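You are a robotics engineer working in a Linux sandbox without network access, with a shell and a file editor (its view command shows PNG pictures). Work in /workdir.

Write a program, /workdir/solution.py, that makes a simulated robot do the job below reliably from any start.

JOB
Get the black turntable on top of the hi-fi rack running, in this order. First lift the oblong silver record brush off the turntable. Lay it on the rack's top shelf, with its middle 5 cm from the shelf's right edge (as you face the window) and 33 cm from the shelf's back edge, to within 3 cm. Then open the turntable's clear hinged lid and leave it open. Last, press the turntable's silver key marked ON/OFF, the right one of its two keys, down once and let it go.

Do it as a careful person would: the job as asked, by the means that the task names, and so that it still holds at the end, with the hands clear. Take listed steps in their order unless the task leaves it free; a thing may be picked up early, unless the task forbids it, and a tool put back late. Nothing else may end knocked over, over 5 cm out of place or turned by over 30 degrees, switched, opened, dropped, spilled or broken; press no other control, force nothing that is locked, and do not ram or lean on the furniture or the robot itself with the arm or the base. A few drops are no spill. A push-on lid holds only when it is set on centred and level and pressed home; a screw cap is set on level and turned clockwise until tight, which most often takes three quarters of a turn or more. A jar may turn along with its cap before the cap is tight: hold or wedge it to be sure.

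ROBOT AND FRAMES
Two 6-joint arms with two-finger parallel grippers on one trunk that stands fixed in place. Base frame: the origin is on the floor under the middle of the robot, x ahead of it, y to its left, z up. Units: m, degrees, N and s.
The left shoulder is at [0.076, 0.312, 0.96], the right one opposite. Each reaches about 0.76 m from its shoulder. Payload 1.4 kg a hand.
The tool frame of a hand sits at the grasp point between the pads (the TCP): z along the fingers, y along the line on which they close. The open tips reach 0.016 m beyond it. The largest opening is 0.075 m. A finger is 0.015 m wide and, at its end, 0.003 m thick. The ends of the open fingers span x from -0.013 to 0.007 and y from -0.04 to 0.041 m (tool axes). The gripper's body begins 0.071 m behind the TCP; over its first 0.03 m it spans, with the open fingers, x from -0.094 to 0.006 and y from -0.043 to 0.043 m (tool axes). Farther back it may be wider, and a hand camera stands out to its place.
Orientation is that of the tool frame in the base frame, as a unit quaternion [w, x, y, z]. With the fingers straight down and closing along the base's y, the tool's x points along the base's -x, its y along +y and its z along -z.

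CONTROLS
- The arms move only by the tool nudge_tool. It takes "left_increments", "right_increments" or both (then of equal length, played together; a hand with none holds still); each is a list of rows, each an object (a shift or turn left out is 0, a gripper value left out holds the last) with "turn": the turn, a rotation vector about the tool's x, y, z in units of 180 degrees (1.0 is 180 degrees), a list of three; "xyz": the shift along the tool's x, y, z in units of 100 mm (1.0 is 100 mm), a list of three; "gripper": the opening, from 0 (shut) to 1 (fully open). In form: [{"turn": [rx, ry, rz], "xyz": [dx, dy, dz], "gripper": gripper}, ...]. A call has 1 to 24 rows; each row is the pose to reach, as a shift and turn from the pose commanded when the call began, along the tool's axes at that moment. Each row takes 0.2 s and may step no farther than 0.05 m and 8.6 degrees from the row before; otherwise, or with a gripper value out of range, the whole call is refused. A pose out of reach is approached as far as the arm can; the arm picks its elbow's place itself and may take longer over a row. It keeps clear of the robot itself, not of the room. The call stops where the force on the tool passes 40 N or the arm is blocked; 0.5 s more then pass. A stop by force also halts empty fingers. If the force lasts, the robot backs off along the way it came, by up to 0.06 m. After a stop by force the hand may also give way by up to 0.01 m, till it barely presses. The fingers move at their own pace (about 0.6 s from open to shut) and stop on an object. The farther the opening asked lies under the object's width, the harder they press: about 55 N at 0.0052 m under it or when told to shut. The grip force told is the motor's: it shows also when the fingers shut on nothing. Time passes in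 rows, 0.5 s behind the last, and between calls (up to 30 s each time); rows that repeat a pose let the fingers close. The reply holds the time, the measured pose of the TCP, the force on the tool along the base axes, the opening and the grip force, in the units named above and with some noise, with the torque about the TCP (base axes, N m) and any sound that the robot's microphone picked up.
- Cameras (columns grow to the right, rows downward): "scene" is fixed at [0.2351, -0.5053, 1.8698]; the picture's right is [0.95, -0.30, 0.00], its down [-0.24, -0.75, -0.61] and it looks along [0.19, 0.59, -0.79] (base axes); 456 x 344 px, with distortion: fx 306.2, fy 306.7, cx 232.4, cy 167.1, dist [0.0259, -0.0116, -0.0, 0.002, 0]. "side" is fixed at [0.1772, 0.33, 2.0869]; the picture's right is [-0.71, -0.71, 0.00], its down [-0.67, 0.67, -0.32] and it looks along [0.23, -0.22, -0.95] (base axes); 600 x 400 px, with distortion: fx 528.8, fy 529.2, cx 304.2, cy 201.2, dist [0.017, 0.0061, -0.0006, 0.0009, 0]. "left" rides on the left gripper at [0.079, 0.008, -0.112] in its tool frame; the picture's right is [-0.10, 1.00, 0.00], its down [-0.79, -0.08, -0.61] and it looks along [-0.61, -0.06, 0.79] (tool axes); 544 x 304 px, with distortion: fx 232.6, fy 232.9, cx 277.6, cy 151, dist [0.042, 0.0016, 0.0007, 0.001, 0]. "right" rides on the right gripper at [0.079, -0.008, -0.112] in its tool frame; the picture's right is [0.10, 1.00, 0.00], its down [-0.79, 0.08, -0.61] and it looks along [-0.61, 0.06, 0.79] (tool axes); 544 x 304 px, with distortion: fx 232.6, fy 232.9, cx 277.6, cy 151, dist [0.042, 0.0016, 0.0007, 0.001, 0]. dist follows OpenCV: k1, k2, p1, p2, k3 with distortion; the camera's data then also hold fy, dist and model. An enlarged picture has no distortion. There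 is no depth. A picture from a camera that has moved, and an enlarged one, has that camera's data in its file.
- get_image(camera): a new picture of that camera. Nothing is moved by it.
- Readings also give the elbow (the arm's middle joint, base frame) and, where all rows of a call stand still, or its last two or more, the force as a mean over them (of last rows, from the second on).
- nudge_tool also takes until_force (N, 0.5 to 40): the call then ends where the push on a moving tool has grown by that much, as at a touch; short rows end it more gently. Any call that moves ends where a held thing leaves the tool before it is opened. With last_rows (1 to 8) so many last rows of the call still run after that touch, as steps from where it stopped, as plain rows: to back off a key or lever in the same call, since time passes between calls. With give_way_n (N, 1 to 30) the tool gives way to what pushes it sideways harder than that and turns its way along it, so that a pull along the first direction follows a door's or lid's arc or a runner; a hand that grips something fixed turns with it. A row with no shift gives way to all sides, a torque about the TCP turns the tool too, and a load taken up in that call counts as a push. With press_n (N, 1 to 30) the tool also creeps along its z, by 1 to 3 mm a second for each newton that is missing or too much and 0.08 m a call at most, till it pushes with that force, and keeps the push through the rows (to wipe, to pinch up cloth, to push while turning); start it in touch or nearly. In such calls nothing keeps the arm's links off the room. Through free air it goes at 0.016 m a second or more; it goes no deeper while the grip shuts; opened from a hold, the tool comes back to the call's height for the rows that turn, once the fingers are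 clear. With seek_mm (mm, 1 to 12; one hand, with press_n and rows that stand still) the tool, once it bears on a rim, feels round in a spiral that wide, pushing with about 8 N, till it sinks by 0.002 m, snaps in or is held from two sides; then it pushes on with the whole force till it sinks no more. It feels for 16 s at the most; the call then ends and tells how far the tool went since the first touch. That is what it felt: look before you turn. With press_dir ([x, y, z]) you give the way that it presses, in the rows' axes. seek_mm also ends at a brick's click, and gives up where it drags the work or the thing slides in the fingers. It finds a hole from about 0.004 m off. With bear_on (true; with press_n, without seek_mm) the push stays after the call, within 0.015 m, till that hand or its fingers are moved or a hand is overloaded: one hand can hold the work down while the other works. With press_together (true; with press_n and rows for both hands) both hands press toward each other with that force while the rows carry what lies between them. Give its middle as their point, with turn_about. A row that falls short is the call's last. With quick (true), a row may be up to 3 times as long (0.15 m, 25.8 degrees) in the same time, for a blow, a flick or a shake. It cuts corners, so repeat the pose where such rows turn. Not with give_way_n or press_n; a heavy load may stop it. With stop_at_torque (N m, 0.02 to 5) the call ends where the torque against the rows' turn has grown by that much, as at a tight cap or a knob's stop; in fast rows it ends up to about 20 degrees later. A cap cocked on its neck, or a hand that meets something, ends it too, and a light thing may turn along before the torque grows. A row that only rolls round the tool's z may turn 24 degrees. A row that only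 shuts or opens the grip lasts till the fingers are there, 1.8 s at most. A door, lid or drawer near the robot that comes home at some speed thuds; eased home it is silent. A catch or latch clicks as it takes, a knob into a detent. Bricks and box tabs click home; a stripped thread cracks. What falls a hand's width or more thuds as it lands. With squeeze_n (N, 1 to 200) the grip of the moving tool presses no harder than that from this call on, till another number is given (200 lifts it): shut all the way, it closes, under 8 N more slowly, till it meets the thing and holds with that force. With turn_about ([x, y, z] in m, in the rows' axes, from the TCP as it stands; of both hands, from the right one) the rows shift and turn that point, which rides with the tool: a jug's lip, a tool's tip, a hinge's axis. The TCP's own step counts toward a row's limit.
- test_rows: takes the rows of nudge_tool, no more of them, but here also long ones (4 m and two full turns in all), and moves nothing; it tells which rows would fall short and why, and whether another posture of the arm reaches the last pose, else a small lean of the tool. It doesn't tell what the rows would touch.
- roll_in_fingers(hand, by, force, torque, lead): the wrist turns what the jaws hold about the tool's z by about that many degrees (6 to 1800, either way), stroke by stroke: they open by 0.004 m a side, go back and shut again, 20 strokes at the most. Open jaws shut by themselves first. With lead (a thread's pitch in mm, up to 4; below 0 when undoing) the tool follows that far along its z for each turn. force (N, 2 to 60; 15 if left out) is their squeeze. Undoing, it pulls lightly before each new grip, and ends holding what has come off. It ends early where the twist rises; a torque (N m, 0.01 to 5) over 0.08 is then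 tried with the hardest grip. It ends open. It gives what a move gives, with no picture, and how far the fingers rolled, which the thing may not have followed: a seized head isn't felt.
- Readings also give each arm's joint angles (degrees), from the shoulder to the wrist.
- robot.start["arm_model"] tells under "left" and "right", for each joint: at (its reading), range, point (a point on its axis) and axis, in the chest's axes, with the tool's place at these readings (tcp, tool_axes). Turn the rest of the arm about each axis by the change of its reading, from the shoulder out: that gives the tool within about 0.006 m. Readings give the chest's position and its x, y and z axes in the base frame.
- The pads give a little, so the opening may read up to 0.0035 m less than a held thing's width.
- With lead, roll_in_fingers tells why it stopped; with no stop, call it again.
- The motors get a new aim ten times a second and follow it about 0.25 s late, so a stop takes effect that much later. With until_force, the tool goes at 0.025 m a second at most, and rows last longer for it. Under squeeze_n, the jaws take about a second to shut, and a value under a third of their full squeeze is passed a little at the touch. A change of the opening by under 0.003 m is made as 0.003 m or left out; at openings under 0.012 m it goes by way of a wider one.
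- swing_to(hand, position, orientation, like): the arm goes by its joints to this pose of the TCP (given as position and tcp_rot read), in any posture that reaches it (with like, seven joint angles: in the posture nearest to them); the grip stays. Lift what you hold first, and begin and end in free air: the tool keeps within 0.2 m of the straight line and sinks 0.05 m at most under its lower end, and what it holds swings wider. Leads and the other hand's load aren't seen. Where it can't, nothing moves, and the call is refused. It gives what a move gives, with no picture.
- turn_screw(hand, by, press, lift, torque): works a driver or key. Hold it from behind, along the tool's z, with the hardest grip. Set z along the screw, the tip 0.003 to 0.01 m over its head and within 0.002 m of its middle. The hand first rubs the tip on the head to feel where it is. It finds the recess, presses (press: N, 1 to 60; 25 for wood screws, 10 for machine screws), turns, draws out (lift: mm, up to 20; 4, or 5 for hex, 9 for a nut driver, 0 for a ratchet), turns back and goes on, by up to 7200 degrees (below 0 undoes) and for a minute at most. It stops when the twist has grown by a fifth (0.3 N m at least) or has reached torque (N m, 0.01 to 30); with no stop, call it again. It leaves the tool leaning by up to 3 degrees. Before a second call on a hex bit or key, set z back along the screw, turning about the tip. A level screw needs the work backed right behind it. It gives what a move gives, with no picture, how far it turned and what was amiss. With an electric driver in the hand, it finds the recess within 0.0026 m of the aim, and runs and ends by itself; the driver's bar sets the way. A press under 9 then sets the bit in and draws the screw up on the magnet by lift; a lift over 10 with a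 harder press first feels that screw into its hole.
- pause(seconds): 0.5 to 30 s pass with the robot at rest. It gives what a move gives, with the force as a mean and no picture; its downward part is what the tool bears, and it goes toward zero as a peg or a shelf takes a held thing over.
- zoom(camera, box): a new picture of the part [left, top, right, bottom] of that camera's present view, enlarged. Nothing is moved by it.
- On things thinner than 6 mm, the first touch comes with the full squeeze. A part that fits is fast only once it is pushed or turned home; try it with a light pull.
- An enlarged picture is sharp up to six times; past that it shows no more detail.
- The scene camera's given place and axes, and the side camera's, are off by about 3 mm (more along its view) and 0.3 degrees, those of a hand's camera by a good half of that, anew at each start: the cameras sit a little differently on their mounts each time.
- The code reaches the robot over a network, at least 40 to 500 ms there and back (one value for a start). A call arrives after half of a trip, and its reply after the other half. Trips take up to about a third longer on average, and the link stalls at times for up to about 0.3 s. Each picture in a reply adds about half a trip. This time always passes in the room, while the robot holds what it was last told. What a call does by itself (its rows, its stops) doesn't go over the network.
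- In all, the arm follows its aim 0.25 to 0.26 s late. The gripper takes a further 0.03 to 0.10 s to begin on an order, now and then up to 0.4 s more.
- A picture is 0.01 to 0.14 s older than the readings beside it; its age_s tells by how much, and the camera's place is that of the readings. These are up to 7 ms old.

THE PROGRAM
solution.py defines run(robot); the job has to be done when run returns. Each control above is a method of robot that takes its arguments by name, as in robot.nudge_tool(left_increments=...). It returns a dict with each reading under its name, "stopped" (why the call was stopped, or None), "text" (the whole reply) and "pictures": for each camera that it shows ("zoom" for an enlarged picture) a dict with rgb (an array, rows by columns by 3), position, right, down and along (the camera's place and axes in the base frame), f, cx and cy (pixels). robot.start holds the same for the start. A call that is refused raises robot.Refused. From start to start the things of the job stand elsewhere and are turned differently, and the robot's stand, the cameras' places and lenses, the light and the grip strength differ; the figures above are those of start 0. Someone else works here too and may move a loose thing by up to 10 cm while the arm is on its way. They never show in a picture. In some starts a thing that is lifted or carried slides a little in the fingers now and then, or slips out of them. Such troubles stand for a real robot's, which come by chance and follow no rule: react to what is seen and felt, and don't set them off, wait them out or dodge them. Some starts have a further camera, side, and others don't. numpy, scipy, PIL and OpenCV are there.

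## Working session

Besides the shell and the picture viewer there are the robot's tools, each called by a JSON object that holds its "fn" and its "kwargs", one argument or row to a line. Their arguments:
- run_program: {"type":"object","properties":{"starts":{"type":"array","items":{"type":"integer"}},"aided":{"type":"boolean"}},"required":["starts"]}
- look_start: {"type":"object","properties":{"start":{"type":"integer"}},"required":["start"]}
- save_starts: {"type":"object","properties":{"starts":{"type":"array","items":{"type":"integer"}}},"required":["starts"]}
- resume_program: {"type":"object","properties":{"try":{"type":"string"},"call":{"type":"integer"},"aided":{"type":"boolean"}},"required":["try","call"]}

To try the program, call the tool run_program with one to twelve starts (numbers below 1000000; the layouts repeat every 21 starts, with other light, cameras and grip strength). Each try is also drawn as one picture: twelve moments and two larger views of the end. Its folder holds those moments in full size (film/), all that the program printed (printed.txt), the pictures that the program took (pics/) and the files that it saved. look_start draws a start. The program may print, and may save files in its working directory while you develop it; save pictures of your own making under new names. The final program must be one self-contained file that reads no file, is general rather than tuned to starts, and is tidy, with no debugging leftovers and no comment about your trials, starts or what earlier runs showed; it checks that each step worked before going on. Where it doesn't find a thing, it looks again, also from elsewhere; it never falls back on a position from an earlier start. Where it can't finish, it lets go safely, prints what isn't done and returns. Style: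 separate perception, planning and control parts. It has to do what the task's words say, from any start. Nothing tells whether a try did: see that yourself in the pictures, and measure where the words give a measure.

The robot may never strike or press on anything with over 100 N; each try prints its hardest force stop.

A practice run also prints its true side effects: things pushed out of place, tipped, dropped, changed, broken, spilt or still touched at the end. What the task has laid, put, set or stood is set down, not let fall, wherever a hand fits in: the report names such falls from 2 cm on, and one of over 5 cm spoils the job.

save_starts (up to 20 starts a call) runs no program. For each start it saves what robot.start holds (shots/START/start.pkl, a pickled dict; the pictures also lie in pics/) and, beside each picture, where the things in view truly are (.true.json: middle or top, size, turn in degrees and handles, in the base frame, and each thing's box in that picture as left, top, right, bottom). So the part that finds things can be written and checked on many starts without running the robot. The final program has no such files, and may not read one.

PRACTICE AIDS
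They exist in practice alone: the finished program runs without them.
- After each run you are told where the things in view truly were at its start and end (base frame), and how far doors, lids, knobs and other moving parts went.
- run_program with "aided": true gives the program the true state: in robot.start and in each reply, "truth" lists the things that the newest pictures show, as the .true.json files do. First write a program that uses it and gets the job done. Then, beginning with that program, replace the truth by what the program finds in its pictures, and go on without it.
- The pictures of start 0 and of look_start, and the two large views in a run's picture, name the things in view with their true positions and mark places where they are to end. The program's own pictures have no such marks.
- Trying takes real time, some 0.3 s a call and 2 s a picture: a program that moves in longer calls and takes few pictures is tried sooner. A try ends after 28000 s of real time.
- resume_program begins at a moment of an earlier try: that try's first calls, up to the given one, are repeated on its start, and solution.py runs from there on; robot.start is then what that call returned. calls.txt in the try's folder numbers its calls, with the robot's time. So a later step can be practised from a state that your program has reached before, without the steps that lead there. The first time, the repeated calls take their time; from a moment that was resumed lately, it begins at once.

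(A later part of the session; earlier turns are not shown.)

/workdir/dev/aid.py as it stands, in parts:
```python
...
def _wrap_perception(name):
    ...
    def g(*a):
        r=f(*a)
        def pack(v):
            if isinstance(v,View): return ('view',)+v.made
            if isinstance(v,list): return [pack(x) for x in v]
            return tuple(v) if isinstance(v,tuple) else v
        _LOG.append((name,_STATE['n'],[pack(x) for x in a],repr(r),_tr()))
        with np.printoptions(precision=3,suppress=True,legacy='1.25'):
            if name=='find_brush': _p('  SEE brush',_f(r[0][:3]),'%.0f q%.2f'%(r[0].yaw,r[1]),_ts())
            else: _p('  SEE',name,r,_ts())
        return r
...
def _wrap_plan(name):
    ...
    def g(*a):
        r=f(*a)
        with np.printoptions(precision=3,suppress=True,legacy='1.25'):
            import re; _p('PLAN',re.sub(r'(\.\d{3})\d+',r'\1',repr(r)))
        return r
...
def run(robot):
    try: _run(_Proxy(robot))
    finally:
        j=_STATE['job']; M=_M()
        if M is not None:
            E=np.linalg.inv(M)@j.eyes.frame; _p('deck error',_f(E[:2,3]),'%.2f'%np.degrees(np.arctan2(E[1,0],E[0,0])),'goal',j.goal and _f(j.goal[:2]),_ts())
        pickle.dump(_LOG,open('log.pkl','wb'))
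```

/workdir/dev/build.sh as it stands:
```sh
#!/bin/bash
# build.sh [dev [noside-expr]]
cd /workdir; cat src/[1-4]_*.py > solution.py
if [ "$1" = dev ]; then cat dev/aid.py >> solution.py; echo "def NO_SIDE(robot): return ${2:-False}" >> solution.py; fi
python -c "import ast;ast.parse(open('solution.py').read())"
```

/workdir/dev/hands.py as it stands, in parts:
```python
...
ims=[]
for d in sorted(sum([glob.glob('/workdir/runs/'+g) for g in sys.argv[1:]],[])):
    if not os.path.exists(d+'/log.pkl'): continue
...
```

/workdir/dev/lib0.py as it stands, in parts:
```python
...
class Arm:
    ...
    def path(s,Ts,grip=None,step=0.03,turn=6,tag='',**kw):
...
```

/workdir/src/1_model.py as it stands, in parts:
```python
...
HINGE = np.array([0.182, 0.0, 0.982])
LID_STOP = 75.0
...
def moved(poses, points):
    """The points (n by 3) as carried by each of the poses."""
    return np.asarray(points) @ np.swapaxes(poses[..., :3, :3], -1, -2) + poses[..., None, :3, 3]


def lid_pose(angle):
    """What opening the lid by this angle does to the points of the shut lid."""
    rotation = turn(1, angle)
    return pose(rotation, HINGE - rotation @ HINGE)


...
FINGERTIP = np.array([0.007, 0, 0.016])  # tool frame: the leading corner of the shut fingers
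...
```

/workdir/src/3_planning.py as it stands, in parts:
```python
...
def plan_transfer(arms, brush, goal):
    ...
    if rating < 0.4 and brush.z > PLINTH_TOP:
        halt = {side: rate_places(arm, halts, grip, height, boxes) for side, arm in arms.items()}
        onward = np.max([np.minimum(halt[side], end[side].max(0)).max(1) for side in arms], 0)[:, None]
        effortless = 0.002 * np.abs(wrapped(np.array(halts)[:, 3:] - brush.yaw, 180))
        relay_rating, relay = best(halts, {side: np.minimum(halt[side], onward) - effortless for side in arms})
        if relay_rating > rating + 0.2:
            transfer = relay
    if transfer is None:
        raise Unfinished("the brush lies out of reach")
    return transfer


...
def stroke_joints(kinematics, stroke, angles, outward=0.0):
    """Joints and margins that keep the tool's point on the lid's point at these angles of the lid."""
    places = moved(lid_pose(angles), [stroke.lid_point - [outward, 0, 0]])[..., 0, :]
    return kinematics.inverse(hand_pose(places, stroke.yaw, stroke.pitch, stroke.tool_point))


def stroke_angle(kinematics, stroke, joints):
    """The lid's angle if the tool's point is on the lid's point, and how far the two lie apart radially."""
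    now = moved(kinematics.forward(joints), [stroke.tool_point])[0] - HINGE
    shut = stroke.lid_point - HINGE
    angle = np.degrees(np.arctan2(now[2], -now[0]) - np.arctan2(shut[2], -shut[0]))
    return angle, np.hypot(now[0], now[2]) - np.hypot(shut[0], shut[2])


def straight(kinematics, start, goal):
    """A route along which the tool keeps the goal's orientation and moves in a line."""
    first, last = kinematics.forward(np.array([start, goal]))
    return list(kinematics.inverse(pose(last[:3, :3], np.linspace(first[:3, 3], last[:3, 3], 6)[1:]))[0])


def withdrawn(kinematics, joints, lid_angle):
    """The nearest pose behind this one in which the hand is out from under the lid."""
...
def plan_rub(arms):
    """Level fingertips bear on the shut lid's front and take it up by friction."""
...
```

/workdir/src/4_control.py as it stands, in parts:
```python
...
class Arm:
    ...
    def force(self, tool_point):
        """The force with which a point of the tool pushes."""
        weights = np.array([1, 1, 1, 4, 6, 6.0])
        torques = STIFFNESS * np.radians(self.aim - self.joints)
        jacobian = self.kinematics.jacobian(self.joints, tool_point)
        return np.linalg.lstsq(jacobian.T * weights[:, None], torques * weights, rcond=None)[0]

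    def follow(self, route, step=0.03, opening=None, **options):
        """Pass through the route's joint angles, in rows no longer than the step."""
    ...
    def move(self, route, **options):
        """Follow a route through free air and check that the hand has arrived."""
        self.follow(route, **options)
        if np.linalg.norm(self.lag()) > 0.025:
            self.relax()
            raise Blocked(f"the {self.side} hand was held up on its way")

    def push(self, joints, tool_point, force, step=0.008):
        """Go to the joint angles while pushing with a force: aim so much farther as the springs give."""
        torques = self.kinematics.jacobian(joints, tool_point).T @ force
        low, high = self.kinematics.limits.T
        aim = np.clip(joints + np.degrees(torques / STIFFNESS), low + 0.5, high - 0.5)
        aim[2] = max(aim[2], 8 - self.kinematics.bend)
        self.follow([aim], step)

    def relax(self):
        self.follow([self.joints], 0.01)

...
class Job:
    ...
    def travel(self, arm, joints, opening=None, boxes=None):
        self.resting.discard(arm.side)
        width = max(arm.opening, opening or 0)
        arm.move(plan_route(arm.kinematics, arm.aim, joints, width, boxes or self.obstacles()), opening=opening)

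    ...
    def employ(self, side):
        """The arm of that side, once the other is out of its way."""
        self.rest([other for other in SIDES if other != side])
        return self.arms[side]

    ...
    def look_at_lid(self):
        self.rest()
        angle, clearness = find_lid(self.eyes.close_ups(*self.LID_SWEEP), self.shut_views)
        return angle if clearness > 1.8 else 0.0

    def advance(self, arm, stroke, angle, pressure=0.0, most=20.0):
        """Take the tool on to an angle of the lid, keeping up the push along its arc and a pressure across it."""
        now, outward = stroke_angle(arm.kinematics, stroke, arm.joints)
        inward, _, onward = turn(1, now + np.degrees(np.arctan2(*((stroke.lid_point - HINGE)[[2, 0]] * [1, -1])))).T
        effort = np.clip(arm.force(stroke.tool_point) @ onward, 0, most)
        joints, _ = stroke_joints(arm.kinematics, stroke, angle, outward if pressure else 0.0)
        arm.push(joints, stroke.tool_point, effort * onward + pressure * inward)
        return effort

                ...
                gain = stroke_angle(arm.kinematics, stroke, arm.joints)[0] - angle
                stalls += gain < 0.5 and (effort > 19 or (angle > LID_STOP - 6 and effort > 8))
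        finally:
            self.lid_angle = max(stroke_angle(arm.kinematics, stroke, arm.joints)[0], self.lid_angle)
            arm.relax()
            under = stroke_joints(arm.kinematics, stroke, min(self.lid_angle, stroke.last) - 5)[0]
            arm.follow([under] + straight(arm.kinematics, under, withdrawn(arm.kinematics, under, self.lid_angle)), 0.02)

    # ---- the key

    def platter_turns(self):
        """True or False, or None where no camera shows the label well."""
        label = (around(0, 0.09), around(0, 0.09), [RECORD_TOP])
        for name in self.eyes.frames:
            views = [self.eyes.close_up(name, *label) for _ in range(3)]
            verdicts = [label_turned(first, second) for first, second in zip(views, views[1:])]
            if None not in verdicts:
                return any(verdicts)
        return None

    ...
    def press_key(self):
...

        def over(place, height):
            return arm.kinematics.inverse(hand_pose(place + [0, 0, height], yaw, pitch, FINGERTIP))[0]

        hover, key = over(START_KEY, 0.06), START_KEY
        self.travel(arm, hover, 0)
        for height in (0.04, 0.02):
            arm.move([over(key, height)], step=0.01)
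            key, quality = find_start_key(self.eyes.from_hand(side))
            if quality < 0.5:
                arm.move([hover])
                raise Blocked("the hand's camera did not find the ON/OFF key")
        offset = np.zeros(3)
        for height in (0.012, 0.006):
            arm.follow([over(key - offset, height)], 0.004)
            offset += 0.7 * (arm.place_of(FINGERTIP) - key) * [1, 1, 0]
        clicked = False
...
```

View /workdir/v/show.png

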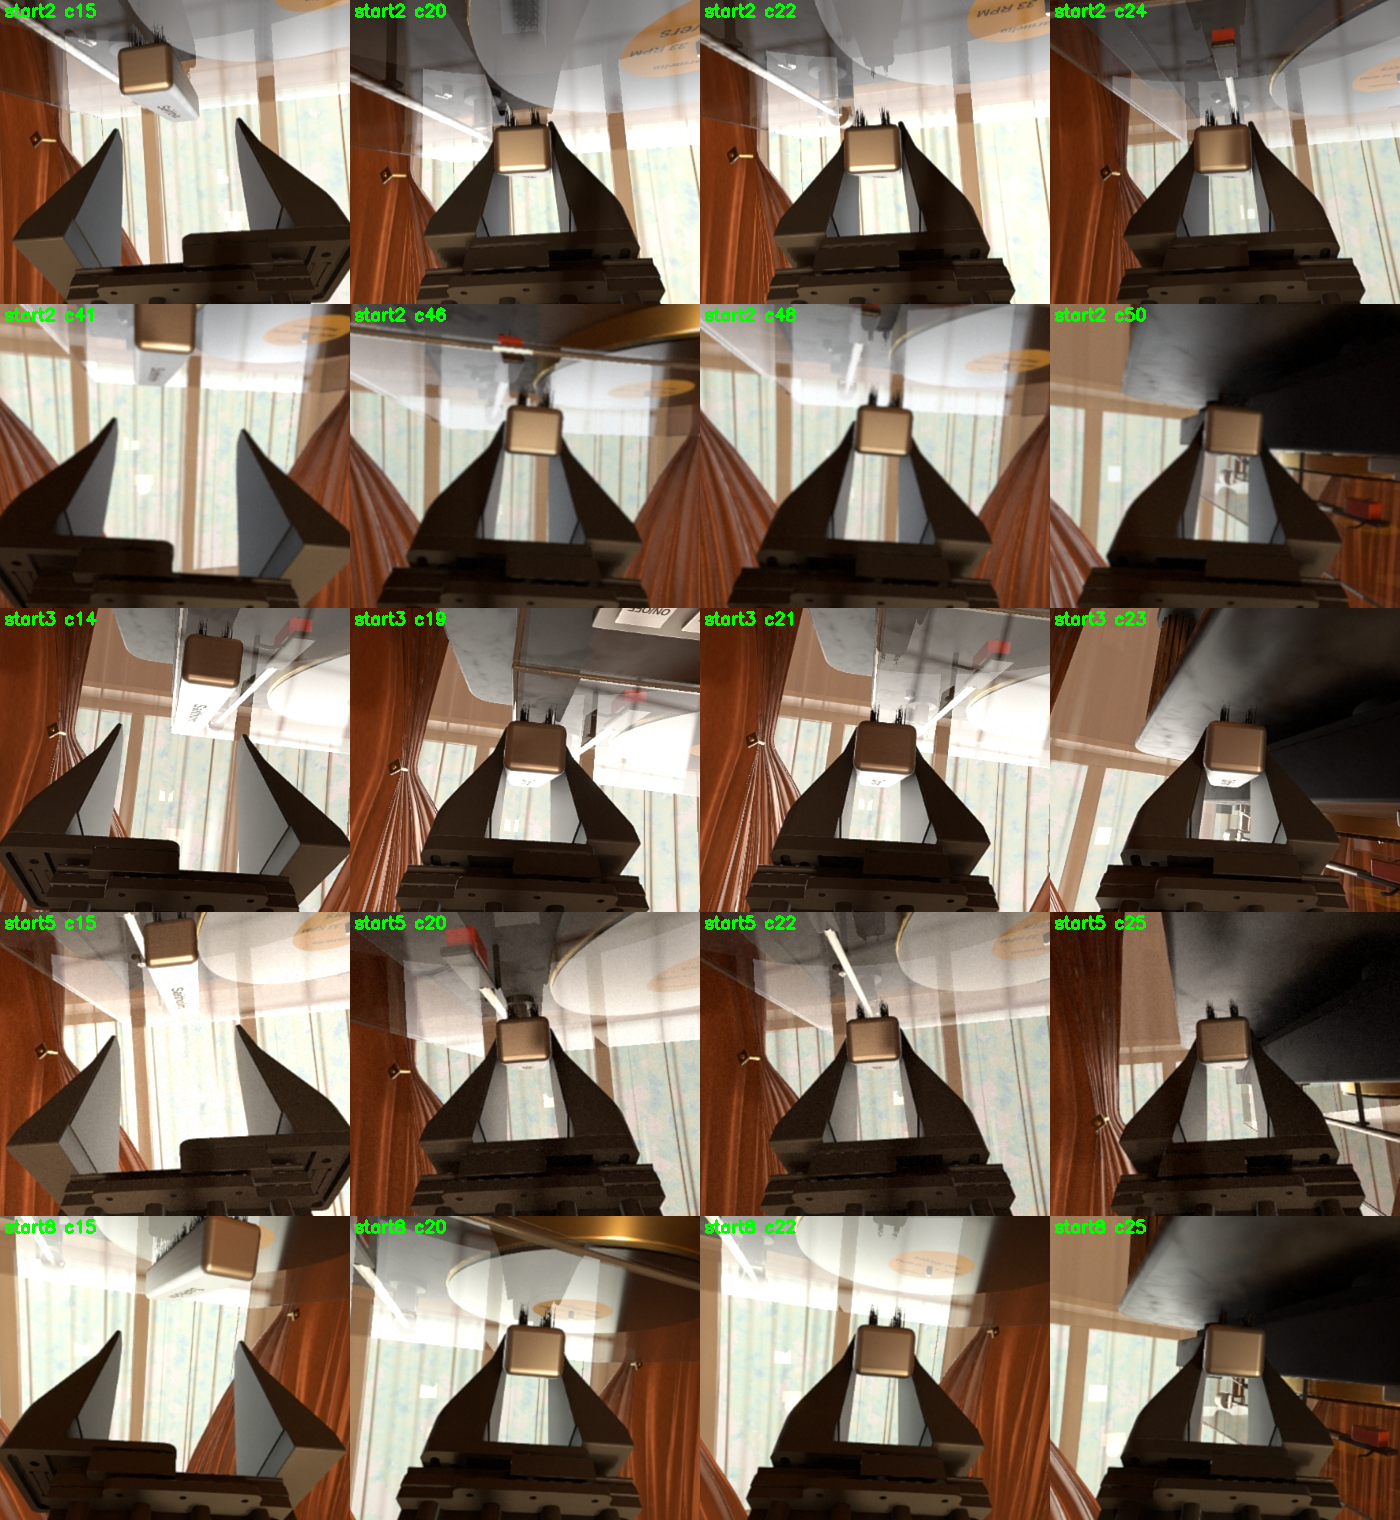

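```bash
cd /workdir && python - <<'E'
import re
p='src/3_planning.py'; s=open(p).read()
s=s.replace('''def straight(kinematics, start, goal):''','''def arc_directions(stroke, angle):
    """Unit vectors at the stroke's point of the lid: toward the hinge, and onward along the arc."""
    inward = (HINGE - moved(lid_pose(angle), [stroke.lid_point])[0]) * [1, 0, 1]
    inward /= np.linalg.norm(inward)
    return inward, np.cross(inward, [0, 1, 0])


def straight(kinematics, start, goal):''')
open(p,'w').write(s)
p='src/4_control.py'; s=open(p).read()
a=s.index('    def advance(self'); b=s.index('    # ---- the key')
s=s[:a]+'''    def bear_on_lid(self, arm, stroke, angle, effort, pressure=0.0):
        """Aim at an angle of the lid, with an effort along the arc and a pressure toward the hinge."""
        now, outward = stroke_angle(arm.kinematics, stroke, arm.joints)
        inward, onward = arc_directions(stroke, now)
        joints, _ = stroke_joints(arm.kinematics, stroke, angle, outward if pressure else 0.0)
        arm.push(joints, stroke.tool_point, effort * onward + pressure * inward, 0.015)
        return stroke_angle(arm.kinematics, stroke, arm.joints)

    def rub_lid_up(self, pressure):
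        stroke = plan_rub(self.models)
        arm, start = self.employ(stroke.side), self.lid_angle
        self.travel(arm, stroke_joints(arm.kinematics, stroke, start, 0.025)[0], 0)
        arm.follow([stroke_joints(arm.kinematics, stroke, start, 0.008)[0]], 0.006)
        try:
            wall, effort = np.inf, 0.0
            for _ in range(8):
                before, (angle, wall) = wall, self.bear_on_lid(arm, stroke, start, 0, pressure)
                if before - wall < 0.001 and arm.force(FINGERTIP)[0] > 0.6 * pressure:
                    break
            for _ in range(30):
                target = angle + 2
                angle, outward = self.bear_on_lid(arm, stroke, target, effort, pressure)
                if angle > stroke.last or outward < min(wall - 0.012, -0.015):
                    break
                effort = np.clip(effort + 0.4 * (target - angle), 0, 0.7 * pressure)
        finally:
            self.lid_angle = max(stroke_angle(arm.kinematics, stroke, arm.joints)[0], 0)
            arm.relax()
            arm.follow([stroke_joints(arm.kinematics, stroke, self.lid_angle, 0.035)[0]], 0.012)

    def lift_lid(self, stroke):
        arm = self.employ(stroke.side)
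        under = stroke_joints(arm.kinematics, stroke, stroke.first - 5)[0]
        self.travel(arm, withdrawn(arm.kinematics, under, self.lid_angle), 0)
        arm.move(straight(arm.kinematics, arm.aim, under), step=0.02)
        try:
            angle, effort = stroke.first - 4, 0.0
            for _ in range(40):
                before, target = angle, min(angle + 4, stroke.last)
                angle, _ = self.bear_on_lid(arm, stroke, target, effort)
                resistance = arm.force(stroke.tool_point) @ arc_directions(stroke, angle)[1]
                at_stop = angle < before + 0.5 and resistance > (12 if angle > LID_STOP - 8 else 25)
                if angle > stroke.last - 1.5 or at_stop:
                    break
                effort = np.clip(effort + 0.4 * (target - angle), 0, 20)
        finally:
            self.lid_angle = max(stroke_angle(arm.kinematics, stroke, arm.joints)[0], self.lid_angle)
            arm.relax()
            under = stroke_joints(arm.kinematics, stroke, min(self.lid_angle, stroke.last) - 5)[0]
            arm.follow([under] + straight(arm.kinematics, under, withdrawn(arm.kinematics, under, self.lid_angle)), 0.02)

'''+s[b:]
s=s.replace("def push(self, joints, tool_point, force, step=0.008):","def push(self, joints, tool_point, force, step):")
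open(p,'w').write(s)
E
cat > dev/sum.py <<'E'
# sum.py RUNGLOB : compact summary of traces
import sys,glob,re,os
for d in sorted(sum([glob.glob('/workdir/runs/'+g) for g in sys.argv[1:]],[])):
    if not os.path.exists(d+'/trace.txt'): continue
    print('==',os.path.basename(d)); out=[]; np_=0; last=None
    for l in open(d+'/trace.txt'):
        l=l.rstrip(); n=l.split()[0]
        b=re.search(r'\| b(\[.*?\]\[.*?\]) lid (\S+)',l)
        if ' push ' in l: np_+=1
        if 'stopped in' in l or 'out of reach' in l: out.append('\n   !!c'+n+' '+l[10:30]+re.sub(r'.*(stopped in)',r'\1',l)[:110]+'\n')
        if 'PLAN Transfer' in l:
            m=re.search(r"side='(\w).*pitch=(\d+).*along=([\d.]+), height=([\d.]+).*?yaw=(-?\d+).*put=Place\(x=(\S+), y=(\S+), z=(\S+), yaw=(-?\d+)",l); out.append('T(%s p%s a%s h%s y%s >%s,%s,%s,%s)'%m.groups())
        elif 'SEE brush' in l:
            m=re.search(r'SEE brush (\[.*?\]) (\S+) q(\S+)',l)
            if last!=n: out.append('c%s see%s%s q%s'%((n,)+m.groups())+(' b'+b.group(1) if b else ''))
            last=n
        elif 'find_lid' in l:
            m=re.search(r'find_lid \((\S+), (\S{3})',l); out.append('lid(%dp %s q%s%s)'%(np_,m.group(1),m.group(2),' t'+b.group(2) if b else '')); np_=0
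        elif 'find_start_key' in l: out.append('key'+re.search(r'\]\), (\S{4})',l).group(1))
        elif 'SEE find_' in l and 'deck' not in l and 'shelf' not in l: out.append('c%s '%n+re.sub(r'(\.\d{3})\d+',r'\1',l[16:].split('|')[0]).replace('array','').replace(' ',''))
        elif 'click' in l: out.append('click')
        elif 'label_turned' in l: out.append(l.split('label_turned')[1].split()[0][0])
        elif 'deck error' in l: out.append('END '+l[10:])
    print('  ',' '.join(out))
E
dev/build.sh dev True; python dev/sum.py '014*'
```

```text
== 014_start2
   c10 see[-11 -123 1044]-1 q0.74 b[-12 -123 1062][0 0] c12 see[-12 -124 1044]0 q0.74 b[-12 -123 1062][0 0] T(l p47 a0.02 h0.024 y-7 >-0.13,-0.21,1.044,0) c17 see[-10 -123 1044]-0 q0.80 b[-12 -123 1062][0 0] c39 see[-122 -203 1044]0 q0.56 b[-124 -202 1062][0 0] T(r p51 a0.02 h0.024 y8 >-0.112,-0.349,0.886,25) c43 see[-124 -201 1044]-1 q0.68 b[-124 -202 1062][0 0] c65 see[-108 -336 886]21 q0.79 b[-109 -335 904][22 0] lid(16p 19.0 q3.7 t19.3) lid(12p 62.5 q3.7 t62.0) lid(4p 72.0 q4.0 t71.8) key1.24 key1.27 click T T END deck error [-1 4] -0.12 goal [-112 -344]  | b[-109 -335 904][22 0] lid 71.8
== 014_start3
   c10 see[-130 -264 1044]-0 q0.60 b[-131 -264 1062][0 0] c12 see[-131 -265 1044]0 q0.56 b[-131 -264 1062][0 0] T(r p43 a0.02 h0.024 y0 >-0.111,-0.350,0.886,25) c16 see[-131 -263 1044]-4 q0.52 b[-131 -264 1062][0 0] c38 see[-104 -354 886]24 q0.81 b[-105 -352 904][24 0] 
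   !!c46 l push [-232 39 999]stopped in row 3 (left hand): the arm was blocked (hand on something outside); the commanded pose is now the m
 lid(4p 30.5 q1.0 t-0.0) lid(18p 16.0 q2.8 t16.5) lid(11p 63.5 q2.9 t63.1) lid(4p 72.5 q2.7 t73.0) key1.10 key1.13 click T T END deck error [0 -3] 0.05 goal [-111 -345]  | b[-105 -352 904][24 0] lid 73.0
== 014_start5
   c10 see[-82 -168 1044]-1 q0.71 b[-82 -169 1062][0 0] c12 see[-80 -169 1044]-1 q0.71 b[-82 -169 1062][0 0] T(l p47 a0.032 h0.024 y-1 >-0.113,-0.349,0.886,15) c17 see[-80 -169 1044]1 q0.34 b[-82 -169 1062][0 0] c40 see[-112 -359 886]13 q0.74 b[-112 -358 904][13 0] lid(17p 18.5 q2.5 t18.2) lid(13p 62.0 q2.7 t62.0) lid(5p 73.5 q2.8 t73.9) key1.27 key1.23 click T T END deck error [4 -0] -0.17 goal [-113 -344]  | b[-112 -358 904][13 0] lid 73.9
== 014_start8
   c10 see[-113 -97 1044]0 q0.68 b[-114 -96 1062][0 0] c12 see[-113 -97 1044]0 q0.69 b[-114 -96 1062][0 0] T(r p51 a0.01 h0.024 y16 >-0.112,-0.348,0.886,25) c17 see[-112 -98 1044]1 q0.62 b[-114 -96 1062][0 0] c40 see[-102 -341 886]25 q0.75 b[-102 -340 904][26 0] lid(32p 17.5 q3.3 t18.0) lid(14p 61.5 q3.7 t61.8) lid(5p 73.5 q4.1 t73.6) key1.18 key1.19 click T T END deck error [-1 -0] 0.29 goal [-112 -343]  | b[-102 -340 904][26 0] lid 73.6
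```

{"fn": "run_program", "kwargs": {
  "starts": [1,4,6,7,9,16,23,29],
  "aided": true
}}

```text
start 1: the program ran to its end; ended at 199 s after 111 calls; force stops 0; side effects: none; picture: runs/015_start1/film.png
truly, at the start (base frame, m): carbon record brush middle [0.547, 0.091, 1.062], turned 0.0 degrees; turntable lid middle [0.571, 0.254, 1.028], turned to -0.0 degrees (shut 0.0, open 75.0); black turntable start key middle [0.415, 0.089, 0.98], slid to -0.0 (shut 0.0, open 0.002); brass weight middle [0.415, 0.436, 0.986], turned -90.0 degrees; fir cone middle [0.451, -0.478, 0.967], turned -96.0 degrees; stylus box lid middle [0.459, 0.537, 0.916], turned to -0.0 degrees (shut 0.0, open 105.0); stylus box middle [0.46, 0.537, 0.899], turned -90.0 degrees; fir cone middle [0.399, -0.605, 0.965], turned 76.0 degrees; right speaker grille middle [0.373, -0.549, 0.639], turned -102.0 degrees; black turntable speed key middle [0.415, 0.129, 0.98], slid to -0.0 (shut 0.0, open 0.002); right loudspeaker middle [0.491, -0.574, 0.638], turned -102.0 degrees; red ornament middle [0.4, 0.001, 0.649], turned -90.0 degrees; record middle [0.59, 0.304, 0.995], turned -90.0 degrees; black turntable platter middle [0.59, 0.304, 0.981], turned to -0.0 degrees (shut 0.0, open 360.0); disc player power key middle [0.398, 0.435, 0.675], slid to -0.0 (shut 0.0, open 0.002); disc tray middle [0.491, 0.375, 0.726], slid to 0.0 (shut 0.0, open 0.15)
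truly, at the end (base frame, m): carbon record brush middle [0.479, -0.042, 0.904], turned 15.0 degrees; turntable lid middle [0.758, 0.254, 1.188], turned to 73.1 degrees (shut 0.0, open 75.0); black turntable start key middle [0.415, 0.089, 0.98], slid to -0.0 (shut 0.0, open 0.002); fir cone middle [0.399, -0.605, 0.965], turned 76.0 degrees; fir cone middle [0.451, -0.478, 0.967], turned -96.0 degrees; brass weight middle [0.415, 0.436, 0.986], turned -90.0 degrees; stylus box lid middle [0.459, 0.537, 0.916], turned to -0.0 degrees (shut 0.0, open 105.0); stylus box middle [0.46, 0.537, 0.899], turned -90.0 degrees; right speaker grille middle [0.373, -0.549, 0.639], turned -102.0 degrees
truly, parts that move: turntable lid turns from 0 (shut) to 75 (open) degrees: -0 at the start, -0 to 73.1 on the way, 73.1 at the end; black turntable start key slides from 0 (shut) to 2 (open) mm: -0 at the start, -0 to 2 on the way, -0 at the end; stylus box lid turns from 0 (shut) to 105 (open) degrees: -0 at the start, -0 to -0 on the way, -0 at the end; black turntable speed key slides from 0 (shut) to 2 (open) mm: -0 at the start, -0 to -0 on the way, -0 at the end; black turntable platter turns from 0 (shut) to 360 (open) degrees: -0 at the start, -0 to 2009.9 on the way, 2009.9 at the end; disc player power key slides from 0 (shut) to 2 (open) mm: -0 at the start, -0 to -0 on the way, -0 at the end; disc tray slides from 0 (shut) to 150 (open) mm: 0 at the start, 0 to 0 on the way, 0 at the end; disc player next key slides from 0 (shut) to 2 (open) mm: -0 at the start, -0 to -0 on the way, -0 at the end
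Done: the brush lies on the shelf, the lid is open and the turntable runs.

start 4: the program ran to its end; ended at 197 s after 110 calls; force stops 0; side effects: none; picture: runs/015_start4/film.png
truly, at the start (base frame, m): carbon record brush middle [0.481, 0.09, 1.062], turned 0.0 degrees; turntable lid middle [0.571, 0.254, 1.028], turned to -0.0 degrees (shut 0.0, open 75.0); black turntable start key middle [0.415, 0.089, 0.98], slid to -0.0 (shut 0.0, open 0.002); brass weight middle [0.415, 0.436, 0.986], turned -90.0 degrees; fir cone middle [0.451, -0.478, 0.967], turned -96.0 degrees; stylus box lid middle [0.459, 0.537, 0.916], turned to -0.0 degrees (shut 0.0, open 105.0); stylus box middle [0.46, 0.537, 0.899], turned -90.0 degrees; fir cone middle [0.399, -0.605, 0.965], turned 76.0 degrees; right speaker grille middle [0.373, -0.549, 0.639], turned -102.0 degrees; black turntable speed key middle [0.415, 0.129, 0.98], slid to -0.0 (shut 0.0, open 0.002); right loudspeaker middle [0.491, -0.574, 0.638], turned -102.0 degrees; red ornament middle [0.4, 0.001, 0.649], turned -90.0 degrees; record middle [0.59, 0.304, 0.995], turned -90.0 degrees; black turntable platter middle [0.59, 0.304, 0.981], turned to -0.0 degrees (shut 0.0, open 360.0); disc player power key middle [0.398, 0.435, 0.675], slid to -0.0 (shut 0.0, open 0.002); disc player next key middle [0.398, 0.066, 0.701], slid to -0.0 (shut 0.0, open 0.002)
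truly, at the end (base frame, m): carbon record brush middle [0.48, -0.044, 0.904], turned 26.0 degrees; turntable lid middle [0.762, 0.254, 1.188], turned to 74.2 degrees (shut 0.0, open 75.0); black turntable start key middle [0.415, 0.089, 0.98], slid to -0.0 (shut 0.0, open 0.002); fir cone middle [0.451, -0.478, 0.967], turned -96.0 degrees; brass weight middle [0.415, 0.436, 0.986], turned -90.0 degrees; fir cone middle [0.399, -0.605, 0.965], turned 76.0 degrees; stylus box lid middle [0.459, 0.537, 0.916], turned to -0.0 degrees (shut 0.0, open 105.0); stylus box middle [0.46, 0.537, 0.899], turned -90.0 degrees; black turntable speed key middle [0.415, 0.129, 0.98], slid to -0.0 (shut 0.0, open 0.002)
truly, parts that move: turntable lid turns from 0 (shut) to 75 (open) degrees: -0 at the start, -0 to 74.2 on the way, 74.2 at the end; black turntable start key slides from 0 (shut) to 2 (open) mm: -0 at the start, -0 to 2 on the way, -0 at the end; stylus box lid turns from 0 (shut) to 105 (open) degrees: -0 at the start, -0 to -0 on the way, -0 at the end; black turntable speed key slides from 0 (shut) to 2 (open) mm: -0 at the start, -0 to -0 on the way, -0 at the end; black turntable platter turns from 0 (shut) to 360 (open) degrees: -0 at the start, -0 to 935.8 on the way, 935.8 at the end; disc player power key slides from 0 (shut) to 2 (open) mm: -0 at the start, -0 to -0 on the way, -0 at the end; disc player next key slides from 0 (shut) to 2 (open) mm: -0 at the start, -0 to -0 on the way, -0 at the end; disc player back key slides from 0 (shut) to 2 (open) mm: -0 at the start, -0 to -0 on the way, -0 at the end
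Done: the brush lies on the shelf, the lid is open and the turntable runs.

start 6: the program ran to its end; ended at 196 s after 132 calls; force stops 0; side effects: none; picture: runs/015_start6/film.png
truly, at the start (base frame, m): carbon record brush middle [0.563, 0.111, 1.062], turned 0.0 degrees; turntable lid middle [0.621, 0.204, 1.028], turned to -0.0 degrees (shut 0.0, open 75.0); black turntable start key middle [0.465, 0.039, 0.98], slid to -0.0 (shut 0.0, open 0.002); brass weight middle [0.465, 0.386, 0.986], turned -90.0 degrees; fir cone middle [0.501, -0.528, 0.967], turned -96.0 degrees; stylus box lid middle [0.509, 0.487, 0.916], turned to -0.0 degrees (shut 0.0, open 105.0); stylus box middle [0.51, 0.487, 0.899], turned -90.0 degrees; red ornament middle [0.45, -0.049, 0.649], turned -90.0 degrees; disc player next key middle [0.448, 0.016, 0.701], slid to -0.0 (shut 0.0, open 0.002); fir cone middle [0.449, -0.655, 0.965], turned 76.0 degrees; right speaker grille middle [0.423, -0.599, 0.639], turned -102.0 degrees; black turntable speed key middle [0.465, 0.079, 0.98], slid to -0.0 (shut 0.0, open 0.002); disc player back key middle [0.448, 0.052, 0.701], slid to -0.0 (shut 0.0, open 0.002); disc player power key middle [0.448, 0.385, 0.675], slid to -0.0 (shut 0.0, open 0.002); right loudspeaker middle [0.541, -0.624, 0.638], turned -102.0 degrees; disc player stop key middle [0.448, 0.092, 0.701], slid to -0.0 (shut 0.0, open 0.002)
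truly, at the end (base frame, m): carbon record brush middle [0.527, -0.087, 0.904], turned 25.0 degrees; turntable lid middle [0.801, 0.204, 1.187], turned to 71.3 degrees (shut 0.0, open 75.0); black turntable start key middle [0.465, 0.039, 0.98], slid to -0.0 (shut 0.0, open 0.002); fir cone middle [0.501, -0.528, 0.967], turned -96.0 degrees; fir cone middle [0.449, -0.655, 0.965], turned 76.0 degrees; brass weight middle [0.465, 0.386, 0.986], turned -90.0 degrees; stylus box lid middle [0.509, 0.487, 0.916], turned to -0.0 degrees (shut 0.0, open 105.0); stylus box middle [0.51, 0.487, 0.899], turned -90.0 degrees
truly, parts that move: turntable lid turns from 0 (shut) to 75 (open) degrees: -0 at the start, -0 to 71.3 on the way, 71.3 at the end; black turntable start key slides from 0 (shut) to 2 (open) mm: -0 at the start, -0 to 2 on the way, -0 at the end; stylus box lid turns from 0 (shut) to 105 (open) degrees: -0 at the start, -0 to -0 on the way, -0 at the end; disc player next key slides from 0 (shut) to 2 (open) mm: -0 at the start, -0 to -0 on the way, -0 at the end; black turntable speed key slides from 0 (shut) to 2 (open) mm: -0 at the start, -0 to -0 on the way, -0 at the end; disc player back key slides from 0 (shut) to 2 (open) mm: -0 at the start, -0 to -0 on the way, -0 at the end; disc player power key slides from 0 (shut) to 2 (open) mm: -0 at the start, -0 to -0 on the way, -0 at the end; disc player stop key slides from 0 (shut) to 2 (open) mm: -0 at the start, -0 to -0 on the way, -0 at the end
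Done: the brush lies on the shelf, the lid is open and the turntable runs.

start 7: the program ran to its end; ended at 216 s after 112 calls; force stops 0; side effects: none; picture: runs/015_start7/film.png
truly, at the start (base frame, m): carbon record brush middle [0.576, 0.058, 1.062], turned 0.0 degrees; turntable lid middle [0.621, 0.204, 1.028], turned to -0.0 degrees (shut 0.0, open 75.0); black turntable start key middle [0.465, 0.039, 0.98], slid to -0.0 (shut 0.0, open 0.002); brass weight middle [0.465, 0.386, 0.986], turned -90.0 degrees; fir cone middle [0.501, -0.528, 0.967], turned -96.0 degrees; stylus box lid middle [0.509, 0.487, 0.916], turned to -0.0 degrees (shut 0.0, open 105.0); stylus box middle [0.51, 0.487, 0.899], turned -90.0 degrees; red ornament middle [0.45, -0.049, 0.649], turned -90.0 degrees; disc player next key middle [0.448, 0.016, 0.701], slid to -0.0 (shut 0.0, open 0.002); right speaker grille middle [0.423, -0.599, 0.639], turned -102.0 degrees; black turntable speed key middle [0.465, 0.079, 0.98], slid to -0.0 (shut 0.0, open 0.002); disc player back key middle [0.448, 0.052, 0.701], slid to -0.0 (shut 0.0, open 0.002); disc player power key middle [0.448, 0.385, 0.675], slid to -0.0 (shut 0.0, open 0.002); right loudspeaker middle [0.541, -0.624, 0.638], turned -102.0 degrees; disc player stop key middle [0.448, 0.092, 0.701], slid to -0.0 (shut 0.0, open 0.002); black turntable cue lever middle [0.682, 0.024, 0.985], turned to -0.0 degrees (shut 0.0, open 50.0)
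truly, at the end (base frame, m): carbon record brush middle [0.529, -0.101, 0.904], turned 28.0 degrees; turntable lid middle [0.8, 0.204, 1.187], turned to 70.8 degrees (shut 0.0, open 75.0); black turntable start key middle [0.465, 0.039, 0.98], slid to -0.0 (shut 0.0, open 0.002); fir cone middle [0.501, -0.528, 0.967], turned -96.0 degrees; brass weight middle [0.465, 0.386, 0.986], turned -90.0 degrees; stylus box lid middle [0.509, 0.487, 0.916], turned to -0.0 degrees (shut 0.0, open 105.0); fir cone middle [0.449, -0.655, 0.965], turned 76.0 degrees; black turntable speed key middle [0.465, 0.079, 0.98], slid to -0.0 (shut 0.0, open 0.002)
truly, parts that move: turntable lid turns from 0 (shut) to 75 (open) degrees: -0 at the start, -0 to 70.8 on the way, 70.8 at the end; black turntable start key slides from 0 (shut) to 2 (open) mm: -0 at the start, -0 to 2 on the way, -0 at the end; stylus box lid turns from 0 (shut) to 105 (open) degrees: -0 at the start, -0 to -0 on the way, -0 at the end; disc player next key slides from 0 (shut) to 2 (open) mm: -0 at the start, -0 to -0 on the way, -0 at the end; black turntable speed key slides from 0 (shut) to 2 (open) mm: -0 at the start, -0 to -0 on the way, -0 at the end; disc player back key slides from 0 (shut) to 2 (open) mm: -0 at the start, -0 to -0 on the way, -0 at the end; disc player power key slides from 0 (shut) to 2 (open) mm: -0 at the start, -0 to -0 on the way, -0 at the end; disc player stop key slides from 0 (shut) to 2 (open) mm: -0 at the start, -0 to -0 on the way, -0 at the end
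Done: the brush lies on the shelf, the lid is open and the turntable runs.

start 9: the program ran to its end; ended at 260 s after 134 calls; force stops 0; side effects: none; picture: runs/015_start9/film.png
truly, at the start (base frame, m): carbon record brush middle [0.606, 0.144, 1.062], turned 0.0 degrees; turntable lid middle [0.621, 0.204, 1.028], turned to -0.0 degrees (shut 0.0, open 75.0); black turntable start key middle [0.465, 0.039, 0.98], slid to -0.0 (shut 0.0, open 0.002); brass weight middle [0.465, 0.386, 0.986], turned -90.0 degrees; fir cone middle [0.501, -0.528, 0.967], turned -96.0 degrees; stylus box lid middle [0.509, 0.487, 0.916], turned to -0.0 degrees (shut 0.0, open 105.0); stylus box middle [0.51, 0.487, 0.899], turned -90.0 degrees; red ornament middle [0.45, -0.049, 0.649], turned -90.0 degrees; disc player next key middle [0.448, 0.016, 0.701], slid to -0.0 (shut 0.0, open 0.002); fir cone middle [0.449, -0.655, 0.965], turned 76.0 degrees; right speaker grille middle [0.423, -0.599, 0.639], turned -102.0 degrees; black turntable speed key middle [0.465, 0.079, 0.98], slid to -0.0 (shut 0.0, open 0.002); disc player back key middle [0.448, 0.052, 0.701], slid to -0.0 (shut 0.0, open 0.002); disc player power key middle [0.448, 0.385, 0.675], slid to -0.0 (shut 0.0, open 0.002); right loudspeaker middle [0.541, -0.624, 0.638], turned -102.0 degrees; disc player stop key middle [0.448, 0.092, 0.701], slid to -0.0 (shut 0.0, open 0.002)
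truly, at the end (base frame, m): carbon record brush middle [0.531, -0.09, 0.904], turned 25.0 degrees; turntable lid middle [0.802, 0.204, 1.187], turned to 71.5 degrees (shut 0.0, open 75.0); black turntable start key middle [0.465, 0.039, 0.98], slid to -0.0 (shut 0.0, open 0.002); fir cone middle [0.501, -0.528, 0.967], turned -96.0 degrees; brass weight middle [0.465, 0.386, 0.986], turned -90.0 degrees; stylus box lid middle [0.509, 0.487, 0.916], turned to -0.0 degrees (shut 0.0, open 105.0); stylus box middle [0.51, 0.487, 0.899], turned -90.0 degrees; fir cone middle [0.449, -0.655, 0.965], turned 76.0 degrees; black turntable speed key middle [0.465, 0.079, 0.98], slid to -0.0 (shut 0.0, open 0.002)
truly, parts that move: turntable lid turns from 0 (shut) to 75 (open) degrees: -0 at the start, -0 to 71.5 on the way, 71.5 at the end; black turntable start key slides from 0 (shut) to 2 (open) mm: -0 at the start, -0 to 2 on the way, -0 at the end; stylus box lid turns from 0 (shut) to 105 (open) degrees: -0 at the start, -0 to -0 on the way, -0 at the end; disc player next key slides from 0 (shut) to 2 (open) mm: -0 at the start, -0 to -0 on the way, -0 at the end; black turntable speed key slides from 0 (shut) to 2 (open) mm: -0 at the start, -0 to -0 on the way, -0 at the end; disc player back key slides from 0 (shut) to 2 (open) mm: -0 at the start, -0 to -0 on the way, -0 at the end; disc player power key slides from 0 (shut) to 2 (open) mm: -0 at the start, -0 to -0 on the way, -0 at the end; disc player stop key slides from 0 (shut) to 2 (open) mm: -0 at the start, -0 to -0 on the way, -0 at the end
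Done: the brush lies on the shelf, the lid is open and the turntable runs.

start 16: the program ran to its end; ended at 187 s after 109 calls; force stops 0; side effects: none; picture: runs/015_start16/film.png
truly, at the start (base frame, m): carbon record brush middle [0.541, -0.115, 1.062], turned -45.0 degrees; turntable lid middle [0.654, -0.154, 1.028], turned to -0.0 degrees (shut 0.0, open 75.0); black turntable start key middle [0.427, -0.16, 0.98], slid to -0.0 (shut 0.0, open 0.002); red ornament middle [0.354, -0.211, 0.649], turned -135.0 degrees; black turntable cue lever middle [0.57, -0.324, 0.985], turned to -0.0 degrees (shut 0.0, open 50.0); black turntable speed key middle [0.455, -0.132, 0.98], slid to -0.0 (shut 0.0, open 0.002); fir cone middle [0.051, -0.587, 0.967], turned -141.0 degrees; disc player stop key middle [0.453, -0.11, 0.701], slid to -0.0 (shut 0.0, open 0.002); black turntable arm tube middle [0.629, -0.341, 1.022], turned to -0.1 degrees (shut 0.0, open 14.0); brass weight middle [0.672, 0.086, 0.986], turned -135.0 degrees; black turntable tonearm middle [0.634, -0.346, 1.016], turned to -0.0 degrees (shut 0.0, open 51.0); fir cone middle [0.619, -0.004, 0.791], turned -131.0 degrees; disc player pause key middle [0.479, -0.083, 0.701], slid to -0.0 (shut 0.0, open 0.002); disc player open key middle [0.543, -0.02, 0.701], slid to -0.0 (shut 0.0, open 0.002); disc player play key middle [0.508, -0.055, 0.701], slid to -0.0 (shut 0.0, open 0.002); stylus box lid middle [0.775, 0.126, 0.916], turned to -0.0 degrees (shut 0.0, open 105.0)
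truly, at the end (base frame, m): carbon record brush middle [0.39, -0.293, 0.904], turned -19.0 degrees; turntable lid middle [0.791, -0.29, 1.188], turned to 74.9 degrees (shut 0.0, open 75.0); black turntable start key middle [0.427, -0.16, 0.98], slid to -0.0 (shut 0.0, open 0.002); fir cone middle [0.051, -0.587, 0.967], turned -141.0 degrees; black turntable cue lever middle [0.57, -0.324, 0.985], turned to -0.0 degrees (shut 0.0, open 50.0); fir cone middle [-0.075, -0.639, 0.965], turned 31.0 degrees; black turntable arm tube middle [0.629, -0.341, 1.022], turned to -0.1 degrees (shut 0.0, open 14.0); black turntable speed key middle [0.455, -0.132, 0.98], slid to -0.0 (shut 0.0, open 0.002); black turntable tonearm middle [0.634, -0.346, 1.016], turned to 0.0 degrees (shut 0.0, open 51.0); brass weight middle [0.672, 0.086, 0.986], turned -135.0 degrees
truly, parts that move: turntable lid turns from 0 (shut) to 75 (open) degrees: -0 at the start, -0 to 74.9 on the way, 74.9 at the end; black turntable start key slides from 0 (shut) to 2 (open) mm: -0 at the start, -0 to 2 on the way, -0 at the end; black turntable cue lever turns from 0 (shut) to 50 (open) degrees: -0 at the start, -0 to -0 on the way, -0 at the end; black turntable speed key slides from 0 (shut) to 2 (open) mm: -0 at the start, -0 to -0 on the way, -0 at the end; disc player stop key slides from 0 (shut) to 2 (open) mm: -0 at the start, -0 to -0 on the way, -0 at the end; black turntable arm tube turns from 0 (shut) to 14 (open) degrees: -0.1 at the start, -0.1 to -0.1 on the way, -0.1 at the end; black turntable tonearm turns from 0 (shut) to 51 (open) degrees: -0 at the start, -0 to -0 on the way, 0 at the end; disc player pause key slides from 0 (shut) to 2 (open) mm: -0 at the start, -0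 to -0 on the way, -0 at the end
Done: the brush lies on the shelf, the lid is open and the turntable runs.

start 23: the program ran to its end; ended at 243 s after 131 calls; force stops 0; side effects: none; picture: runs/015_start23/film.png
truly, at the start (base frame, m): carbon record brush middle [0.628, 0.131, 1.062], turned 0.0 degrees; turntable lid middle [0.621, 0.204, 1.028], turned to -0.0 degrees (shut 0.0, open 75.0); black turntable start key middle [0.465, 0.039, 0.98], slid to -0.0 (shut 0.0, open 0.002); brass weight middle [0.465, 0.386, 0.986], turned -90.0 degrees; fir cone middle [0.501, -0.528, 0.967], turned -96.0 degrees; stylus box lid middle [0.509, 0.487, 0.916], turned to -0.0 degrees (shut 0.0, open 105.0); stylus box middle [0.51, 0.487, 0.899], turned -90.0 degrees; red ornament middle [0.45, -0.049, 0.649], turned -90.0 degrees; disc player next key middle [0.448, 0.016, 0.701], slid to -0.0 (shut 0.0, open 0.002); fir cone middle [0.449, -0.655, 0.965], turned 76.0 degrees; right speaker grille middle [0.423, -0.599, 0.639], turned -102.0 degrees; black turntable speed key middle [0.465, 0.079, 0.98], slid to -0.0 (shut 0.0, open 0.002); disc player back key middle [0.448, 0.052, 0.701], slid to -0.0 (shut 0.0, open 0.002); disc player power key middle [0.448, 0.385, 0.675], slid to -0.0 (shut 0.0, open 0.002); disc player stop key middle [0.448, 0.092, 0.701], slid to -0.0 (shut 0.0, open 0.002); right loudspeaker middle [0.541, -0.624, 0.638], turned -102.0 degrees
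truly, at the end (base frame, m): carbon record brush middle [0.534, -0.078, 0.904], turned 23.0 degrees; turntable lid middle [0.807, 0.204, 1.188], turned to 72.8 degrees (shut 0.0, open 75.0); black turntable start key middle [0.465, 0.039, 0.98], slid to -0.0 (shut 0.0, open 0.002); brass weight middle [0.465, 0.386, 0.986], turned -90.0 degrees; fir cone middle [0.501, -0.528, 0.967], turned -96.0 degrees; stylus box lid middle [0.509, 0.487, 0.916], turned to -0.0 degrees (shut 0.0, open 105.0); stylus box middle [0.51, 0.487, 0.899], turned -90.0 degrees; fir cone middle [0.449, -0.655, 0.965], turned 76.0 degrees; black turntable speed key middle [0.465, 0.079, 0.98], slid to -0.0 (shut 0.0, open 0.002)
truly, parts that move: turntable lid turns from 0 (shut) to 75 (open) degrees: -0 at the start, -0 to 72.8 on the way, 72.8 at the end; black turntable start key slides from 0 (shut) to 2 (open) mm: -0 at the start, -0 to 2 on the way, -0 at the end; stylus box lid turns from 0 (shut) to 105 (open) degrees: -0 at the start, -0 to -0 on the way, -0 at the end; disc player next key slides from 0 (shut) to 2 (open) mm: -0 at the start, -0 to -0 on the way, -0 at the end; black turntable speed key slides from 0 (shut) to 2 (open) mm: -0 at the start, -0 to -0 on the way, -0 at the end; disc player back key slides from 0 (shut) to 2 (open) mm: -0 at the start, -0 to -0 on the way, -0 at the end; disc player power key slides from 0 (shut) to 2 (open) mm: -0 at the start, -0 to -0 on the way, -0 at the end; disc player stop key slides from 0 (shut) to 2 (open) mm: -0 at the start, -0 to -0 on the way, -0 at the end
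Done: the brush lies on the shelf, the lid is open and the turntable runs.

start 29: the program ran to its end; ended at 264 s after 124 calls; force stops 0; side effects: none; picture: runs/015_start29/film.png
truly, at the start (base frame, m): carbon record brush middle [0.554, -0.119, 1.062], turned -45.0 degrees; turntable lid middle [0.654, -0.154, 1.028], turned to -0.0 degrees (shut 0.0, open 75.0); black turntable start key middle [0.427, -0.16, 0.98], slid to -0.0 (shut 0.0, open 0.002); red ornament middle [0.354, -0.211, 0.649], turned -135.0 degrees; black turntable cue lever middle [0.57, -0.324, 0.985], turned to -0.0 degrees (shut 0.0, open 50.0); black turntable speed key middle [0.455, -0.132, 0.98], slid to -0.0 (shut 0.0, open 0.002); fir cone middle [0.051, -0.587, 0.967], turned -141.0 degrees; brass weight middle [0.672, 0.086, 0.986], turned -135.0 degrees; black turntable arm tube middle [0.629, -0.341, 1.022], turned to -0.1 degrees (shut 0.0, open 14.0); black turntable tonearm middle [0.634, -0.346, 1.016], turned to -0.0 degrees (shut 0.0, open 51.0); fir cone middle [0.619, -0.004, 0.791], turned -131.0 degrees; disc player pause key middle [0.479, -0.083, 0.701], slid to -0.0 (shut 0.0, open 0.002); disc player open key middle [0.543, -0.02, 0.701], slid to -0.0 (shut 0.0, open 0.002); disc player play key middle [0.508, -0.055, 0.701], slid to -0.0 (shut 0.0, open 0.002); stylus box middle [0.776, 0.125, 0.899], turned -135.0 degrees; stylus box lid middle [0.775, 0.126, 0.916], turned to -0.0 degrees (shut 0.0, open 105.0)
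truly, at the end (base frame, m): carbon record brush middle [0.554, -0.119, 1.062], turned -45.0 degrees; turntable lid middle [0.654, -0.154, 1.028], turned to -0.0 degrees (shut 0.0, open 75.0); black turntable start key middle [0.427, -0.16, 0.98], slid to -0.0 (shut 0.0, open 0.002); black turntable speed key middle [0.455, -0.132, 0.98], slid to -0.0 (shut 0.0, open 0.002); fir cone middle [0.502, -0.134, 0.789], turned -133.0 degrees; fir cone middle [0.606, -0.094, 0.79], turned -138.0 degrees; fir cone middle [0.619, -0.004, 0.791], turned -131.0 degrees; fir cone middle [0.051, -0.587, 0.967], turned -141.0 degrees; black turntable middle [0.658, -0.158, 0.952], turned -135.0 degrees; brass weight middle [0.672, 0.086, 0.986], turned -135.0 degrees; black turntable platter middle [0.703, -0.132, 0.981], turned to -0.0 degrees (shut 0.0, open 360.0); record middle [0.703, -0.132, 0.995], turned -135.0 degrees; black turntable cue lever middle [0.57, -0.324, 0.985], turned to -0.0 degrees (shut 0.0, open 50.0); disc player middle [0.654, -0.159, 0.698], turned -135.0 degrees; stylus box lid middle [0.775, 0.126, 0.916], turned to -0.0 degrees (shut 0.0, open 105.0); stylus box middle [0.776, 0.125, 0.899], turned -135.0 degrees
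truly, parts that move: turntable lid turns from 0 (shut) to 75 (open) degrees: -0 at the start, -0 to -0 on the way, -0 at the end; black turntable start key slides from 0 (shut) to 2 (open) mm: -0 at the start, -0 to -0 on the way, -0 at the end; black turntable cue lever turns from 0 (shut) to 50 (open) degrees: -0 at the start, -0 to -0 on the way, -0 at the end; black turntable speed key slides from 0 (shut) to 2 (open) mm: -0 at the start, -0 to -0 on the way, -0 at the end; black turntable arm tube turns from 0 (shut) to 14 (open) degrees: -0.1 at the start, -0.1 to -0.1 on the way, -0.1 at the end; black turntable tonearm turns from 0 (shut) to 51 (open) degrees: -0 at the start, -0 to -0 on the way, -0 at the end; disc player pause key slides from 0 (shut) to 2 (open) mm: -0 at the start, -0 to -0 on the way, -0 at the end; disc player open key slides from 0 (shut) to 2 (open) mm: -0 at the start, -0 to -0 on the way, -0 at the end
Stopped: the brush could not be laid in its place. Not done: lay the brush on the shelf, open the lid, press the ON/OFF key.
```

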